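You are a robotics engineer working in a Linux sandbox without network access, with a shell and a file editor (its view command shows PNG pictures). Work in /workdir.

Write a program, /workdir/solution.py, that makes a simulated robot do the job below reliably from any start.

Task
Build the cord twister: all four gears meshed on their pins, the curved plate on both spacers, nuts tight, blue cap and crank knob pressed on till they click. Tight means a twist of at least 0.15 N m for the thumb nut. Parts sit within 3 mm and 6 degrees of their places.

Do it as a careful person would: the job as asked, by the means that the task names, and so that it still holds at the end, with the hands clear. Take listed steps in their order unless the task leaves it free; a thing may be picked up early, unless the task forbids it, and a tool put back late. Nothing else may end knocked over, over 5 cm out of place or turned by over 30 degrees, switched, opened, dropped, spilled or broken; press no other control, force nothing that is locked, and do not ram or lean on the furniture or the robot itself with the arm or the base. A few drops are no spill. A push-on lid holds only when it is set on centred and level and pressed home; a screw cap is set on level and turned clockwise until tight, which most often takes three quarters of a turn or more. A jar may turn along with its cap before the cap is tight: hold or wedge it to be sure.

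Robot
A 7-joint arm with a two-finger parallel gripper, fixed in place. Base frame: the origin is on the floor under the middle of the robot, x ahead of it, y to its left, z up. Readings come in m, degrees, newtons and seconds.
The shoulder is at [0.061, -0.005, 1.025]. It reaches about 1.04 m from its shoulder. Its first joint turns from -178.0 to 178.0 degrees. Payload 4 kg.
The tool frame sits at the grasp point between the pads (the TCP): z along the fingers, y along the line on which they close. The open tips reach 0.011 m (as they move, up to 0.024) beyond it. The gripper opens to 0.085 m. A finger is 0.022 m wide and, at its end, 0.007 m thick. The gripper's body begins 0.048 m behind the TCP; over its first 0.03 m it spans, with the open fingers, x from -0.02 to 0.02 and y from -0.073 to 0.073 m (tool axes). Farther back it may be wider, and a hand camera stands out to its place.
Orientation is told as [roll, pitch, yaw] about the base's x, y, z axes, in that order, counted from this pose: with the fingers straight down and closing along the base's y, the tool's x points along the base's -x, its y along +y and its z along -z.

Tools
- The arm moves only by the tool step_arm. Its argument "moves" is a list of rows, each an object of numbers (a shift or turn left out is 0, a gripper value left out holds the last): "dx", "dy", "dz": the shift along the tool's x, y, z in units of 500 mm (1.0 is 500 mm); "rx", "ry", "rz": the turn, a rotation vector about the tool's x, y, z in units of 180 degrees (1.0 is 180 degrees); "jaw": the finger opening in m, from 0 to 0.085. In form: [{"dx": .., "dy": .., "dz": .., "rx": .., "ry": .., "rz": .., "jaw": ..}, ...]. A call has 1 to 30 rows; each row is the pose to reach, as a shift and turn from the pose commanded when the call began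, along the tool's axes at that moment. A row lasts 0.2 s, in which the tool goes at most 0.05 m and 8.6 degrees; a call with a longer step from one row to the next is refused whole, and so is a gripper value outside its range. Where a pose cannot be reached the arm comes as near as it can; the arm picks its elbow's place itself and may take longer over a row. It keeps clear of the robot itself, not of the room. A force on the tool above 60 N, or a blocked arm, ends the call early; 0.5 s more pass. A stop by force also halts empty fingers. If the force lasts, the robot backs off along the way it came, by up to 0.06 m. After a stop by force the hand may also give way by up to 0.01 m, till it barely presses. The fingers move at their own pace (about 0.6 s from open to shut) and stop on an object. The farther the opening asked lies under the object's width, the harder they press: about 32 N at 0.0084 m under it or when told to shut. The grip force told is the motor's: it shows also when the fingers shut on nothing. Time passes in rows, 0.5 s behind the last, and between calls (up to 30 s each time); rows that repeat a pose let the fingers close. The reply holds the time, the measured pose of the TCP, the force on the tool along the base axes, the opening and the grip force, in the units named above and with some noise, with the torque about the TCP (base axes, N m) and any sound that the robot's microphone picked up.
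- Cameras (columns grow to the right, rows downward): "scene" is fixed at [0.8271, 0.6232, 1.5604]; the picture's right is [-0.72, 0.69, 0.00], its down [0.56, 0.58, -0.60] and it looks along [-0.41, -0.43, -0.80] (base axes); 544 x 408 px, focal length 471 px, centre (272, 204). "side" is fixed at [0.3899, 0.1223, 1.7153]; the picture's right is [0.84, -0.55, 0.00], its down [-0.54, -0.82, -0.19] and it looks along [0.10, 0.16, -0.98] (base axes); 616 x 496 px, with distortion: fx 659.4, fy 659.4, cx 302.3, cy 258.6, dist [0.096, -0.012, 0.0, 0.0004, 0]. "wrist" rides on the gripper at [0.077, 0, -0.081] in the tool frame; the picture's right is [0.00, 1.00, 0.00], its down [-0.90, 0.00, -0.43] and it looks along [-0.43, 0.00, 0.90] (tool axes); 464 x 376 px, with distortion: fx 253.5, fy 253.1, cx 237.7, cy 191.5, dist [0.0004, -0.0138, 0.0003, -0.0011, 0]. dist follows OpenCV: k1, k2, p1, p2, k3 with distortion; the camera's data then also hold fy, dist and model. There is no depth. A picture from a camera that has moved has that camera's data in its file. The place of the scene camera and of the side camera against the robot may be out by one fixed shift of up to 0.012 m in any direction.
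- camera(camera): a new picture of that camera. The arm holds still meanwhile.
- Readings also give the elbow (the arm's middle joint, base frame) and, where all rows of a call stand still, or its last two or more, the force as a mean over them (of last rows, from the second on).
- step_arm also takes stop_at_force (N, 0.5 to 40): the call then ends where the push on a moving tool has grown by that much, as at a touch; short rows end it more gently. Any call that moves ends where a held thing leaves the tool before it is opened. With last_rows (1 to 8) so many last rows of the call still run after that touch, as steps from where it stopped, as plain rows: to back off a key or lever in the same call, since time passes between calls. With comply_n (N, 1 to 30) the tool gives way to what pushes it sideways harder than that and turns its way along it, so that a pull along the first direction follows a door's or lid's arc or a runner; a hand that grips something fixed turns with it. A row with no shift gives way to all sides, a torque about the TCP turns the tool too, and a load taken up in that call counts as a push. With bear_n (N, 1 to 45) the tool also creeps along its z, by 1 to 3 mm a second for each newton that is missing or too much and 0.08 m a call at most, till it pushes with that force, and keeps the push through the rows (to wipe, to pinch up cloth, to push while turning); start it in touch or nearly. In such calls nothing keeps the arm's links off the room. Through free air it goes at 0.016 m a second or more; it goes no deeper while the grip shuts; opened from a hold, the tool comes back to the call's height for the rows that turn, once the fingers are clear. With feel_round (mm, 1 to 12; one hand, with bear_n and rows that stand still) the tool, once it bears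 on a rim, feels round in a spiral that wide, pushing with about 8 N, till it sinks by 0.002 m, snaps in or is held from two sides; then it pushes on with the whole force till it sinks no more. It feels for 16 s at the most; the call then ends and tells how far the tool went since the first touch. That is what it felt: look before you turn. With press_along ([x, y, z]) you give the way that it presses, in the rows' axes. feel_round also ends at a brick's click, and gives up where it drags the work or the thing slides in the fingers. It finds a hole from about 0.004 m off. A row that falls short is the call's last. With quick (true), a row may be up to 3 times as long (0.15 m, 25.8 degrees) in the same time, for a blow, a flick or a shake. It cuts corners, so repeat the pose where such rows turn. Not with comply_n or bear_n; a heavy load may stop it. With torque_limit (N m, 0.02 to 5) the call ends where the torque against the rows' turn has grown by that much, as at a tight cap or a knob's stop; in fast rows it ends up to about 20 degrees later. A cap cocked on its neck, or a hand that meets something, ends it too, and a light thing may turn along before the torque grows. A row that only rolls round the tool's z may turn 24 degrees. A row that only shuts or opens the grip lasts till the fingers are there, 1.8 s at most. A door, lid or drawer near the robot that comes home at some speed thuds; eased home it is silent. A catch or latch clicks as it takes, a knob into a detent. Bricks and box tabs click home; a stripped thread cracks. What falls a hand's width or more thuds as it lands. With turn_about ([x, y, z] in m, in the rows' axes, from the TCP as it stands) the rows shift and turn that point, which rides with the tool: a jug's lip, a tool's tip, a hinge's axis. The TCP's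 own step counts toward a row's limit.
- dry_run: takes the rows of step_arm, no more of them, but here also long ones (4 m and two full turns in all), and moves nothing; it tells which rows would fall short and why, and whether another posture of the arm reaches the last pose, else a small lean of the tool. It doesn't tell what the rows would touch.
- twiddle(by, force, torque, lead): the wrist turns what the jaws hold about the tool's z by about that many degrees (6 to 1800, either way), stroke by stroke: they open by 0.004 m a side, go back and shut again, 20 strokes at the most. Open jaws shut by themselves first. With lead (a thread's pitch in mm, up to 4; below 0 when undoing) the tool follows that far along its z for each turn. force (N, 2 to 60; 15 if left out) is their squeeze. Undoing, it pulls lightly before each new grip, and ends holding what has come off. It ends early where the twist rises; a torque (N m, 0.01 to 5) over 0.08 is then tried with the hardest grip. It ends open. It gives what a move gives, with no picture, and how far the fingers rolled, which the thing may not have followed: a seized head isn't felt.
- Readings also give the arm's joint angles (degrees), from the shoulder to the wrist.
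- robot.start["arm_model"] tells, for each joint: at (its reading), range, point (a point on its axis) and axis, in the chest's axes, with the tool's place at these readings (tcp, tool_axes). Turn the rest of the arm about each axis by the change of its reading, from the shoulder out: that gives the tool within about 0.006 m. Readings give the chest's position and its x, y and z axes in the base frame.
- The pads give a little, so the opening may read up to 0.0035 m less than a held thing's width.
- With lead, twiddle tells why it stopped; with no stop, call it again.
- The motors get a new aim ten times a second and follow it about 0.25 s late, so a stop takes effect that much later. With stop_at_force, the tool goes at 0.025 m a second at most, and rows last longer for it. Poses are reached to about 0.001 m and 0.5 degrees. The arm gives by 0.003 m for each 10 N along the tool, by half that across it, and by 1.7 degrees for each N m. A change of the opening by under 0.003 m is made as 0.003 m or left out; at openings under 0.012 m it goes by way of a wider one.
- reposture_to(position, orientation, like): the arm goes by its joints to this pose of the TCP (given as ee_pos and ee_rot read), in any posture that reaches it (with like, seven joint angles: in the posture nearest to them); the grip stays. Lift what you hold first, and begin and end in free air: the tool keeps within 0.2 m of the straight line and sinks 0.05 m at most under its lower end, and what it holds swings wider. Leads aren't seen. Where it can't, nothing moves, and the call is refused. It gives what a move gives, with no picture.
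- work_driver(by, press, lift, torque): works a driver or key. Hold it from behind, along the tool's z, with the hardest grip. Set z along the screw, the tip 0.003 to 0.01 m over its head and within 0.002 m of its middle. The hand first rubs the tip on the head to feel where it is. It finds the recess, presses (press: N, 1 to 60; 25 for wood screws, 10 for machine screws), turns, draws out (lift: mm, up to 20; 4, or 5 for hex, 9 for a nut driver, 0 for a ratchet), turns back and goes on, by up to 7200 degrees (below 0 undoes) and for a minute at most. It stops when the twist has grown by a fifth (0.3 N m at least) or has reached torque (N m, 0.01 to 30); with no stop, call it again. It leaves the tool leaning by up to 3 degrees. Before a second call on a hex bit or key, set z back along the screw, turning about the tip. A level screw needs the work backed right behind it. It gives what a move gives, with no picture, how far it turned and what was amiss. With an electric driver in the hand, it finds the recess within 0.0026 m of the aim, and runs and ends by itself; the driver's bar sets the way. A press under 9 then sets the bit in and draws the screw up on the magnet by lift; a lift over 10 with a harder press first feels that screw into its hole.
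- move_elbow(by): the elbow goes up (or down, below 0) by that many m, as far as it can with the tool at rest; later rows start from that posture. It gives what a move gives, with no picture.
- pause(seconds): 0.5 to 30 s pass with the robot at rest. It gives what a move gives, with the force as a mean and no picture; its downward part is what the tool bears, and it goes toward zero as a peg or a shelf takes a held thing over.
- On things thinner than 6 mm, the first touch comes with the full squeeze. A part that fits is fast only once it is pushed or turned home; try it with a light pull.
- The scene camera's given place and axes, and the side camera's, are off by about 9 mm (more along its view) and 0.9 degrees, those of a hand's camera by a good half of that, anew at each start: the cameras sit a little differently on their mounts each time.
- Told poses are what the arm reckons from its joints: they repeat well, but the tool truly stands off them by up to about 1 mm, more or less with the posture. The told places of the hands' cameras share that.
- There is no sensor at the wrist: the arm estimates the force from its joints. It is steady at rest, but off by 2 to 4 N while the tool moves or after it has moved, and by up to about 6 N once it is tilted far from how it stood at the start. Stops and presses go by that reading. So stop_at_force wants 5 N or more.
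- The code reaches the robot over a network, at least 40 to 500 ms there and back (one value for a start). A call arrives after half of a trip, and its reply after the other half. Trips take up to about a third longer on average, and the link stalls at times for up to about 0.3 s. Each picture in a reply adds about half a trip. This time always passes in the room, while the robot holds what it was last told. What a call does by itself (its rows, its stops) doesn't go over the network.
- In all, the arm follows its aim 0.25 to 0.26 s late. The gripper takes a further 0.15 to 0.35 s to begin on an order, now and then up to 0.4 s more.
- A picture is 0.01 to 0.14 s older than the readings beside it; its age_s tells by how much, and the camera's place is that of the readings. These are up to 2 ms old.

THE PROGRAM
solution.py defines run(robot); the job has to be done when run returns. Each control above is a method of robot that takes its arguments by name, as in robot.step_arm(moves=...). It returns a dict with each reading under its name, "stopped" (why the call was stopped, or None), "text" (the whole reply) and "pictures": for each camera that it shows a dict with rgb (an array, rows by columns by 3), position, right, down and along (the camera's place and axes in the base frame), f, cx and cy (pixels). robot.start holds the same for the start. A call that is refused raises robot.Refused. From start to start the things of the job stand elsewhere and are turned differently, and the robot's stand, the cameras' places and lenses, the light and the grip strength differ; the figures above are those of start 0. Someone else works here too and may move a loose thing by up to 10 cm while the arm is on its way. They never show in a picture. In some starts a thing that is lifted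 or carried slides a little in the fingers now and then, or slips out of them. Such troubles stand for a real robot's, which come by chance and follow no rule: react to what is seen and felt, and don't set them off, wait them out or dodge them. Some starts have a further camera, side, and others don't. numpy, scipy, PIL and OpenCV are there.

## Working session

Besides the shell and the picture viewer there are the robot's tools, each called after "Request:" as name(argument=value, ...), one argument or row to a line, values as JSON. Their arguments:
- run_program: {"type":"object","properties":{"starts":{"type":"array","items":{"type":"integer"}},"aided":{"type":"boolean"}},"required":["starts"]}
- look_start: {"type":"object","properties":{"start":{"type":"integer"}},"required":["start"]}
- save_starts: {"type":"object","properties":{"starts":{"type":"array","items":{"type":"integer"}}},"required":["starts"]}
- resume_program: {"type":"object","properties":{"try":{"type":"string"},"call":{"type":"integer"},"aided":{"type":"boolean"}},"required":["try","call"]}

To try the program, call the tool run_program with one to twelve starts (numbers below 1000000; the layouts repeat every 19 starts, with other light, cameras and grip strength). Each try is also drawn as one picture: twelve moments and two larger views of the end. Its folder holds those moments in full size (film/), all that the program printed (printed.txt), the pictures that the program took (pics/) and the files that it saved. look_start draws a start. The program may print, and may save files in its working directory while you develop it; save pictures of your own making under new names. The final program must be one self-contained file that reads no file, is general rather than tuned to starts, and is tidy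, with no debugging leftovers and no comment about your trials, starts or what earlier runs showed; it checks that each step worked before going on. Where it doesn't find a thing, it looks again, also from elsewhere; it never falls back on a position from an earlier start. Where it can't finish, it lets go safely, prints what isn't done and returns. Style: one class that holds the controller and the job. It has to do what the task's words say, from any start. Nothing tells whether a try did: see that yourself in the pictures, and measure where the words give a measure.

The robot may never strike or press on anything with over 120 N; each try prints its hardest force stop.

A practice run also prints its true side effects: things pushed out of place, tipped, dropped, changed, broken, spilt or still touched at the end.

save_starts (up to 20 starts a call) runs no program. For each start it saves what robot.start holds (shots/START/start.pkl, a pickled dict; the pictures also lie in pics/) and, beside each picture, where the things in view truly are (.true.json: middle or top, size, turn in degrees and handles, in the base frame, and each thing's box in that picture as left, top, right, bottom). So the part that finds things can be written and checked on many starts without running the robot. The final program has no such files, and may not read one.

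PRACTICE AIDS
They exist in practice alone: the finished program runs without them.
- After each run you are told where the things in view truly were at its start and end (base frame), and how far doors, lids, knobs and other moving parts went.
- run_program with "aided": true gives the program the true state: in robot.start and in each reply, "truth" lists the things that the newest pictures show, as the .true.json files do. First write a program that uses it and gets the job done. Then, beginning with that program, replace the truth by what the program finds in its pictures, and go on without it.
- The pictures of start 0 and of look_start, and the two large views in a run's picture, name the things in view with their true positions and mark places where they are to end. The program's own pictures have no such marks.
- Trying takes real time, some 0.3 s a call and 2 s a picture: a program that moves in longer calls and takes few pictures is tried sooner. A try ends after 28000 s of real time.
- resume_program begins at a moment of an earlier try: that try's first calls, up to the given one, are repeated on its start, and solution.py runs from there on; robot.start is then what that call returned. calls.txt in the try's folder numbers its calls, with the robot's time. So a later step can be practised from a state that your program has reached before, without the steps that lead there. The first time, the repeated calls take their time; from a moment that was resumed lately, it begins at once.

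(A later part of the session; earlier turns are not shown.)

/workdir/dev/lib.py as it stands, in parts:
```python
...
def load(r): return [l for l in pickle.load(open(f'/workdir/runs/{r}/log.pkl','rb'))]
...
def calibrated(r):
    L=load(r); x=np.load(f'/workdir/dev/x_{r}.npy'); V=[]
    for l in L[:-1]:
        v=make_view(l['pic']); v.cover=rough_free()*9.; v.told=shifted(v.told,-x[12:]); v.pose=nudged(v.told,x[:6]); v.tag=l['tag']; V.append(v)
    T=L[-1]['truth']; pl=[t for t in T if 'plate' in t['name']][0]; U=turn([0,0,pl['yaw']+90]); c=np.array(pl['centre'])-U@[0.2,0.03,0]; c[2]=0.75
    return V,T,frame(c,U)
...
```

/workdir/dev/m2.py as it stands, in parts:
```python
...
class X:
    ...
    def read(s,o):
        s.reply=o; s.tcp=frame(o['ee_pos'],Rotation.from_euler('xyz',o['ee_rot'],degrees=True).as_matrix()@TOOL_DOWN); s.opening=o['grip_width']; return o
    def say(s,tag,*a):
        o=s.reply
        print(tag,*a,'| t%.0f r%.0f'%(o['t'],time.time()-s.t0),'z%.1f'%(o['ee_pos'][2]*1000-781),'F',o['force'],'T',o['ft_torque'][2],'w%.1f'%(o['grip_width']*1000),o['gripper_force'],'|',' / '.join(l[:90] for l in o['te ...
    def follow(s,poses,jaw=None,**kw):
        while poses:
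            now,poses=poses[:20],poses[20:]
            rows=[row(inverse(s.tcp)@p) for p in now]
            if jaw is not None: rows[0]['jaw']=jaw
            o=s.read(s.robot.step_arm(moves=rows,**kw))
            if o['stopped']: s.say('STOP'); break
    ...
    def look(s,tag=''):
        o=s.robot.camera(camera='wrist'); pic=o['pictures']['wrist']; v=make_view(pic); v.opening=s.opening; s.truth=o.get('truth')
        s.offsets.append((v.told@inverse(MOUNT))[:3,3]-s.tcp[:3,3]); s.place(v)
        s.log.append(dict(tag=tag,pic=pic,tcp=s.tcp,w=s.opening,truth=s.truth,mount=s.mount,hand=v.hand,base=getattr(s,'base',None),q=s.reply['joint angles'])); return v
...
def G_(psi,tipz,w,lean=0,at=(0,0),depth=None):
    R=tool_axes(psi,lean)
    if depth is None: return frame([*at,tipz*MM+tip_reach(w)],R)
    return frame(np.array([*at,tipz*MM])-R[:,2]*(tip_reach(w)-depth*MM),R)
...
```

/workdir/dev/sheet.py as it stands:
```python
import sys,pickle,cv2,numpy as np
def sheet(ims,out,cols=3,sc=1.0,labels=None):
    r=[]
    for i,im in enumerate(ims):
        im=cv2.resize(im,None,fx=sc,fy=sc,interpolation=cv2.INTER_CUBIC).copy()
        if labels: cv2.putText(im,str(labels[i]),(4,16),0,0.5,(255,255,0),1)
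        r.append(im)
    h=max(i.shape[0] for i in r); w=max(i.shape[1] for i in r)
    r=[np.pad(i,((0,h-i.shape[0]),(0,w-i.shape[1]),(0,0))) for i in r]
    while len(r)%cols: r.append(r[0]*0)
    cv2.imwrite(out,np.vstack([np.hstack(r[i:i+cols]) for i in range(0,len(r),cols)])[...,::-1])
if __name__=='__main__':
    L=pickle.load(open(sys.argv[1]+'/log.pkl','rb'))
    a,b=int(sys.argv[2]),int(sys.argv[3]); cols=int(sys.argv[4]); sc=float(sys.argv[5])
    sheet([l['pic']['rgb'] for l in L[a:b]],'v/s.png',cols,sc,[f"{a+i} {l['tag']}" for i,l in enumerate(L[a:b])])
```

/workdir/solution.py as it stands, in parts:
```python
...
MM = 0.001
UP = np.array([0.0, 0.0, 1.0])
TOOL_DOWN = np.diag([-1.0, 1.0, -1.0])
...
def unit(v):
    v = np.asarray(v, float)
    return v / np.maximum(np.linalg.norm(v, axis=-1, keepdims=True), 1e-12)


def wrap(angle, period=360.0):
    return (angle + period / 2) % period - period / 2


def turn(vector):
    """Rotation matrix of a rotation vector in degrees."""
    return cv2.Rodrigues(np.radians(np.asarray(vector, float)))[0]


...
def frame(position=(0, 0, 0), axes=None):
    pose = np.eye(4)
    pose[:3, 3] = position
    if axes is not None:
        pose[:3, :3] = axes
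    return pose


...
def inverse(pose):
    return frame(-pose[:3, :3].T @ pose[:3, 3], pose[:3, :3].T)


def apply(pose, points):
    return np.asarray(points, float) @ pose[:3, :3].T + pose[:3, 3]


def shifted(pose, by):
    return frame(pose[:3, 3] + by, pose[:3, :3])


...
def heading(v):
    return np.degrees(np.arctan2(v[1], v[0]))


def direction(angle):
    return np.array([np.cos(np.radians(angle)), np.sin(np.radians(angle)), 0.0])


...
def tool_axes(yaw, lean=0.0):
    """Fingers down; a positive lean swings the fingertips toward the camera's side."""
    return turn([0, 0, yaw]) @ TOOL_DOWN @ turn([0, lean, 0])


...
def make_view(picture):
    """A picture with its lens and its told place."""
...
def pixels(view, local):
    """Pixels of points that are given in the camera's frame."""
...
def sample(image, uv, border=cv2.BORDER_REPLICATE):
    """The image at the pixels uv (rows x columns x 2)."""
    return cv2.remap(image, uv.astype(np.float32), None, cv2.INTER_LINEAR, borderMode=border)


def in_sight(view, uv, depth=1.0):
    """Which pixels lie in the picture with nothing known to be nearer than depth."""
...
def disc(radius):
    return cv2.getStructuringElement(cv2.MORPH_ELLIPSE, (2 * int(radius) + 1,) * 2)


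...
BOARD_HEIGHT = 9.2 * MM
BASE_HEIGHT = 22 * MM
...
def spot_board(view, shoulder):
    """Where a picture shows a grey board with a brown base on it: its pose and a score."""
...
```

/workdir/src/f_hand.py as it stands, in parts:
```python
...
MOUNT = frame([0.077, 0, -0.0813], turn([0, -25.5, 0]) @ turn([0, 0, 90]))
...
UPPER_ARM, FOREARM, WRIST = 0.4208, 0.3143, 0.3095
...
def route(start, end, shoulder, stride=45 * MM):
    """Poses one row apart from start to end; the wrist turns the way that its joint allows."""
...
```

View /workdir/v/s.png

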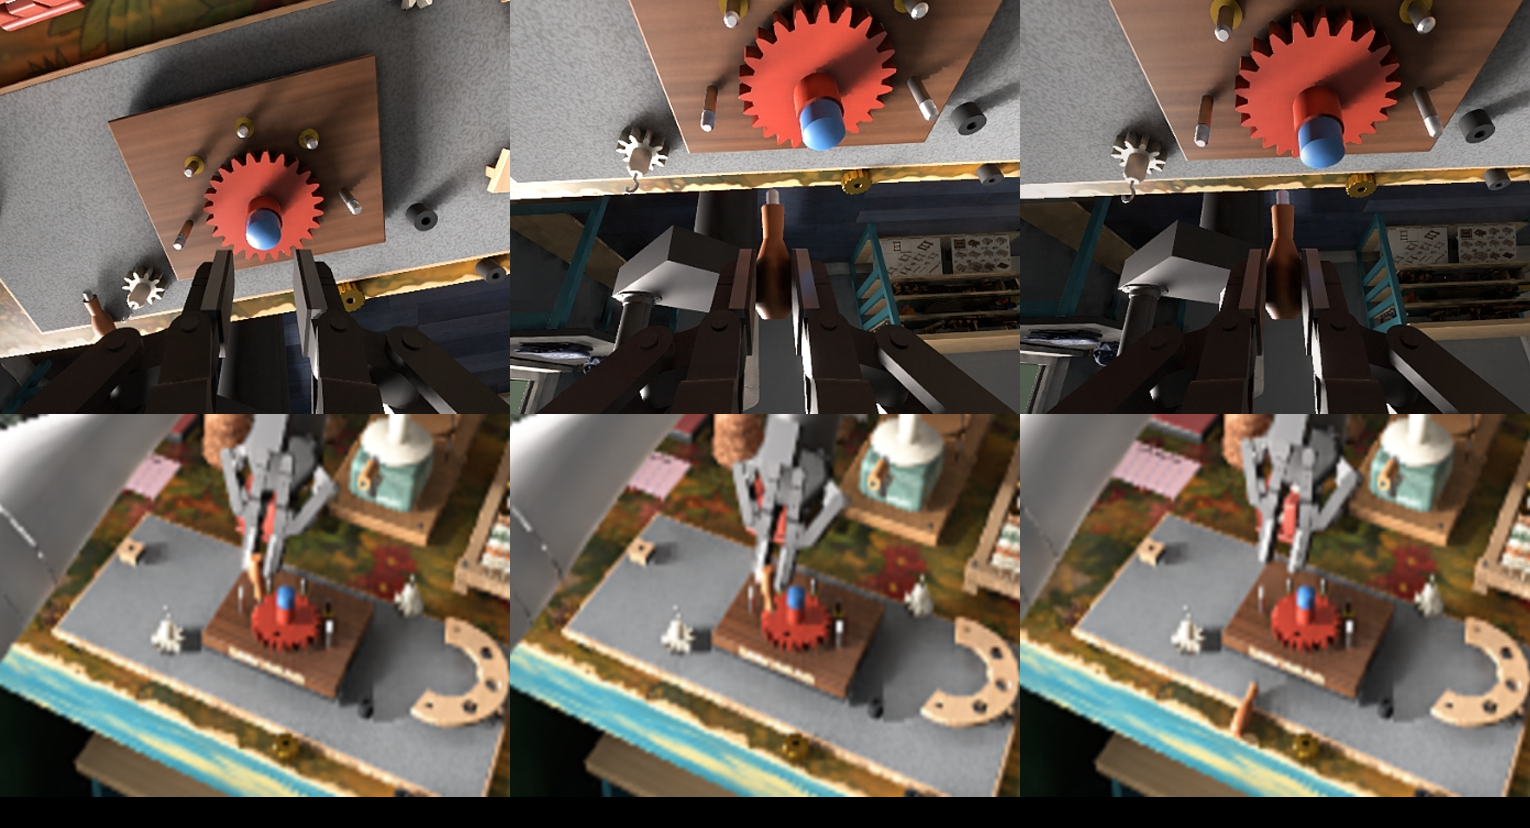

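```bash
cd /workdir && cat >> src/f_hand.py <<'E'


def about(axis, angles):
    """Rotation matrices about y or z by an array of angles in radians."""
    return Rotation.from_rotvec(np.ravel(angles)[:, None] * np.eye(3)[axis]).as_matrix()


def three_joints(matrices):
    """The angles (z, y, z) that make up each rotation."""
    m = matrices
    return (np.arctan2(m[:, 1, 2], m[:, 0, 2]), np.arccos(np.clip(m[:, 2, 2], -1, 1)),
            np.arctan2(m[:, 2, 1], -m[:, 2, 0]))


def postures(poses, shoulder):
    """For each tool pose, how strained the arm's easiest posture is, and its joint angles."""
    reach = poses[:, :3, 3] - WRIST * poses[:, :3, 2] - shoulder
    length = np.linalg.norm(reach, axis=1)
    bend = np.arccos(np.clip((length ** 2 - UPPER_ARM ** 2 - FOREARM ** 2)
                             / (2 * UPPER_ARM * FOREARM), -1, 1))
    line = about(2, np.arctan2(reach[:, 1], reach[:, 0])) @ about(1, np.arccos(reach[:, 2] / length))
    raised = about(1, -np.arctan2(FOREARM * np.sin(bend), UPPER_ARM + FOREARM * np.cos(bend)))
    strains, joints = [], []
    for swivel in (0, -20, 20, -40, 40):
        upper = line @ turn([0, 0, swivel]) @ raised
        q1, q2, q3 = three_joints(upper)
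        hand = (upper @ about(1, bend)).transpose(0, 2, 1) @ poses[:, :3, :3] @ turn([0, 0, 180])
        q5, q6, q7 = three_joints(hand)
        for flip, sign in ((0, 1), (np.pi, -1)):
            q = wrap(np.degrees(np.c_[q1, q2, -q3, bend, flip - q5, sign * q6, flip - q7]))
            beyond = np.c_[np.abs(q[:, 3] - 81) - 46, np.abs(q[:, 4]) - 125, np.abs(q[:, 5]) - 97,
                           (np.abs(q[:, 6]) - 115) / 2.5, (20 - np.abs(q[:, 5])) / 2.5] / 14
            strains.append((np.maximum(beyond, 0) ** 3).sum(1) + (swivel / 100) ** 2 + 0.03 * flip)
            joints.append(q)
    best, each = np.argmin(strains, 0), np.arange(len(poses))
    return np.array(strains)[best, each], np.array(joints)[best, each]


SIGHT_LINE = turn([0, -12, 0]) @ UP


def viewpoint(target, distance, yaw, lean, shoulder):
    """A tool pose from which the camera sees the target clear of the fingers; the tool is
    tipped outward as far as the arm needs to get there."""
    sideways = unit(np.cross(target - shoulder, UP))
    poses = []
    for tip in range(0, 50, 4):
        axes = turn(tip * sideways) @ tool_axes(yaw, lean)
        poses.append(frame(target - axes @ (distance * SIGHT_LINE + MOUNT[:3, 3]), axes))
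    strain, _ = postures(np.array(poses), shoulder)
    return poses[np.argmin(np.maximum(strain, 0.3))]
E
cat > src/h_relief.py <<'E'


# ---------------------------------------------------------------- heights from two pictures

def stereo_points(a, b, low, high):
    """Points between two heights that both views show."""
    between = b.pose[:3, 3] - a.pose[:3, 3]
    across = unit(between)
    along = unit(across * across[2] - UP)
    axes = np.c_[across, np.cross(along, across), along]
    focal, size = 230.0, 500
    scale = focal * np.linalg.norm(between)
    ahead = unit(a.pose[:3, 2] + b.pose[:3, 2] + 2 * a.hand[:3, 2]) @ axes
    middle = focal * ahead[:2] / ahead[2]
    eye = a.pose[2, 3]
    least = int(scale / (eye - low)) - 8
    count = 16 * int(np.ceil((scale / max(eye - high, 0.09) + 8 - least) / 16))
    columns, rows = np.meshgrid(*[np.arange(size)] * 2)
    u, v = columns - size / 2 + middle[0], rows - size / 2 + middle[1]
    images, valid = [], []
    for view, shift in ((a, least / 2), (b, -least / 2)):
        rays = np.dstack([u + shift, v, np.full_like(u, focal)])
        uv = pixels(view, rays @ axes.T @ view.pose[:3, :3])
        valid.append(cv2.erode(in_sight(view, uv).astype(np.uint8), disc(1)) > 0)
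        images.append(np.log(sample(cv2.GaussianBlur(view.rgb, (0, 0), 0.6), uv) + 20))
    if (valid[0] & valid[1]).sum() < 1000:
        return np.zeros((0, 3))
    images[1] += np.median((images[0] - images[1])[valid[0] & valid[1]], axis=0)
    noise = np.random.default_rng(0).integers(0, 255, (2, size, size, 3))
    images = [np.pad(np.where(seen[..., None], np.clip((image - 3) * 97, 0, 255), fill)
                     .astype(np.uint8), ((0, 0), (count, 0), (0, 0)))
              for image, seen, fill in zip(images, valid, noise)]
    matcher = cv2.StereoSGBM_create(
        0, count, 5, P1=900, P2=6000, disp12MaxDiff=1, preFilterCap=31, uniquenessRatio=8,
        speckleWindowSize=80, speckleRange=1, mode=cv2.STEREO_SGBM_MODE_HH)
    offset = matcher.compute(*images)[:, count:] / 16
    inner = [cv2.erode(seen.astype(np.uint8), disc(3)) > 0 for seen in valid]
    match = np.clip(np.round(columns - offset).astype(int), 0, size - 1)
    good = (offset > 0.5) & inner[0] & inner[1][rows, match]
    rays = np.dstack([u + least / 2, v, np.full_like(u, focal)])[good]
    points = rays / focal * (scale / (offset[good] + least))[:, None] @ axes.T + a.pose[:3, 3]
    return points[(points[:, 2] > low) & (points[:, 2] < high)]


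def table_level(points):
    """The height at which the table, the board and the base's top all have points."""
    edges = np.arange(points[:, 2].min() - 0.04, points[:, 2].max() + 0.04, 0.5 * MM)
    counts = ndimage.gaussian_filter1d(np.histogram(points[:, 2], edges)[0].astype(float), 2.5)
    middles = edges[:-1] + 0.25 * MM
    support = sum(np.sqrt(np.interp(middles + step, middles, counts))
                  for step in (0, BOARD_HEIGHT, BOARD_HEIGHT + BASE_HEIGHT))
    return middles[support.argmax()]
E
cat > dev/m3.py <<'E'
exec(open('/workdir/dev/m2.py').read().split('def G_')[0])
def run(robot):
    np.set_printoptions(precision=1,suppress=True,linewidth=200)
    a=X(robot); S=a.shoulder
    def go(P,**kw):
        while True:
            R=route(a.tcp,P,S); a.follow(R[:20],**kw)
            if len(R)<=20 or a.reply['stopped']: break
        if 'out of reach' in a.reply['text']: a.say('SHORT')
    try:
        board,sc=max((spot_board(make_view(p),S) for p in robot.start['pictures'].values()),key=lambda f:f[1])
        u=heading(board[:3,0]); easy=heading(board[:3,3]-S)+180; side=1 if abs(wrap(u-easy))<=90 else -1; yaw=u if side>0 else u+180
        P=viewpoint(apply(board,[-.035,0,0]),.34,yaw,12,S)
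        a.read(robot.reposture_to(position=P[:3,3].tolist(),orientation=Rotation.from_matrix(P[:3,:3]@TOOL_DOWN).as_euler('xyz',degrees=True).tolist(),like=postures(P[None],S)[1][0].tolist()))
        V=[a.look('high')]; go(shifted(P,board[:3,0]*.07)); V.append(a.look('high'))
        pts=stereo_points(*V,board[2,3]-.08,board[2,3]+.13); board[2,3]=table_level(pts); a.say('level %.4f'%board[2,3],a.reply['joint angles'],postures(a.tcp[None],S)[1]); a.log[-1]['board']=board
        for x in np.linspace(.36,-.36,13):
            go(viewpoint(apply(board,[x,.04,0]),.28,yaw,12,S)); a.look('survey')
        c=board[:3,3]+.031*UP; d=wrap(yaw-easy)
        for dy,lean in((d,-12),(0,0),(-d,25),(-d,-12)):
            go(viewpoint(c-direction(easy+dy)*.0+direction(easy+dy)*(.03 if lean<=0 else 0),.19,easy+dy,lean,S)); a.look('cal')
        a.say('end',a.reply['joint angles'])
        a.log.append(dict(tag='truth',truth=robot.start.get('truth')))
    finally:
        pickle.dump(a.log,open('log.pkl','wb'))
E
cat src/[a-w]_*.py dev/m3.py > solution.py; OMP_NUM_THREADS=1 python3 - <<'E'
import sys; sys.path.insert(0,'/workdir/dev')
from lib import *
S=np.array([.06,0,1.025])
for s in (1,4,6,7,8,9,0,2):
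    d=pickle.load(open(f'/workdir/shots/{s}/start.pkl','rb')); P=frame(d['ee_pos'],TOOL_DOWN); print(np.round(d['joint angles']),*postures(P[None],S))
L=pickle.load(open('/workdir/runs/007_start31/log.pkl','rb'))
for i in (0,2,13,14): print(np.round(L[i]['q']),*postures(L[i]['tcp'][None],S))
V,T,F=calibrated('005_start1')
for v in V: v.hand=v.told@inverse(MOUNT)
t=time.time(); p=stereo_points(V[3],V[4],.67,.88); print(len(p),table_level(p),time.time()-t)
for r in (.55,.67,.85):
  for lean in (12,-12,25):
    P=viewpoint(S+[r,0,-.275],.28 if lean==12 else .19,270,lean,S); print(r,lean,P[:3,3],P[:3,2],*postures(P[None],S))
E
```

```text
[ 75.  16.   0.  83.  -0.  82. 105.] [0.] [[ 74.95  15.53   0.    82.82   0.    81.65 105.05]]
[ 52.  13.  -1.  82.   0.  85. 127.] [0.04] [[ 15.9   18.34 -52.5   81.65  14.48  87.04 112.29]]
[ 55.  13.  -1.  92.   0.  74. 124.] [0.02] [[ 55.72  13.12   0.    92.45   0.    74.44 124.28]]
[ 55.  14.  -4.  87.   1.  79. 121.] [0.01] [[ 58.01  13.57   0.    87.14   0.    79.28 121.99]]
[ 68.  14.  -1.  90.   0.  76. 111.] [0.] [[ 69.    13.76   0.    89.77   0.    76.47 111.  ]]
[ 76.  20.  -1.  84.   0.  76. 103.] [0.] [[ 76.78  19.76   0.    84.4    0.    75.84 103.22]]
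[  11.   13.   28.   91.   -6.   77. -163.] [0.46] [[  40.33   29.95   80.41   90.39  -29.62   84.89 -138.47]]
[-43.  33. -83.  79.  32.  95. 144.] [0.97] [[-44.46  28.2  -79.93  80.96  27.78  93.26 147.57]]
[ 44.  40.   6.  80.   6.  57. -79.] [0.] [[ 40.66  40.18   0.    80.46  11.34  57.73 -82.9 ]]
[  6.  46. -38.  80.  19.  59.  60.] [0.] [[ 26.1   40.19   0.    80.66 -11.7   57.37  83.56]]
[  23.   57.  -67.  145.  124.   81. -138.] [2.7] [[ 66.71  32.68   0.   146.28 -28.43 -43.98   0.5 ]]
[ 27.  70. -50.  35.  42. 118. -10.] [1.13] [[ 38.21  64.2    0.    35.82   4.81 111.59   5.77]]
48018 0.7502772822170173 0.4431147575378418
0.55 12 [ 0.61 -0.06  0.93] [ 0.    0.21 -0.98] [0.] [[-12.58  39.82   0.    70.86 -12.29  72.36 106.63]]
0.55 -12 [ 0.61 -0.01  0.86] [-0.   -0.21 -0.98] [0.] [[ 5.13 43.1   0.   79.53 13.95 59.22 77.51]]
0.55 25 [ 0.61 -0.08  0.83] [ 0.    0.42 -0.91] [0.01] [[-20.8   51.46   0.    72.98 -25.39  67.12 123.2 ]]
0.67 12 [ 0.73 -0.06  0.93] [ 0.    0.21 -0.98] [0.12] [[-10.38  60.69   0.    28.19 -11.82  93.25  99.93]]
0.67 -12 [ 0.73 -0.01  0.86] [-0.   -0.21 -0.98] [0.] [[ 4.22 60.31  0.   42.68 12.23 78.18 83.15]]
0.67 25 [ 0.73 -0.08  0.83] [ 0.    0.42 -0.91] [0.01] [[-17.32  69.44   0.    32.2  -23.84  86.59 110.5 ]]
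0.85 12 [ 0.83 -0.06  0.92] [ 0.4   0.21 -0.89] [0.] [[-10.67  57.33   0.    43.13 -18.84  59.41 109.99]]
0.85 -12 [ 0.87 -0.01  0.85] [ 0.4  -0.21 -0.89] [0.] [[ 4.14 64.48  0.   40.12 17.08 53.51 75.75]]
0.85 25 [ 0.87 -0.08  0.82] [ 0.43  0.42 -0.8 ] [0.16] [[-17.05  74.7    0.    27.92 -36.33  63.2  126.11]]
```

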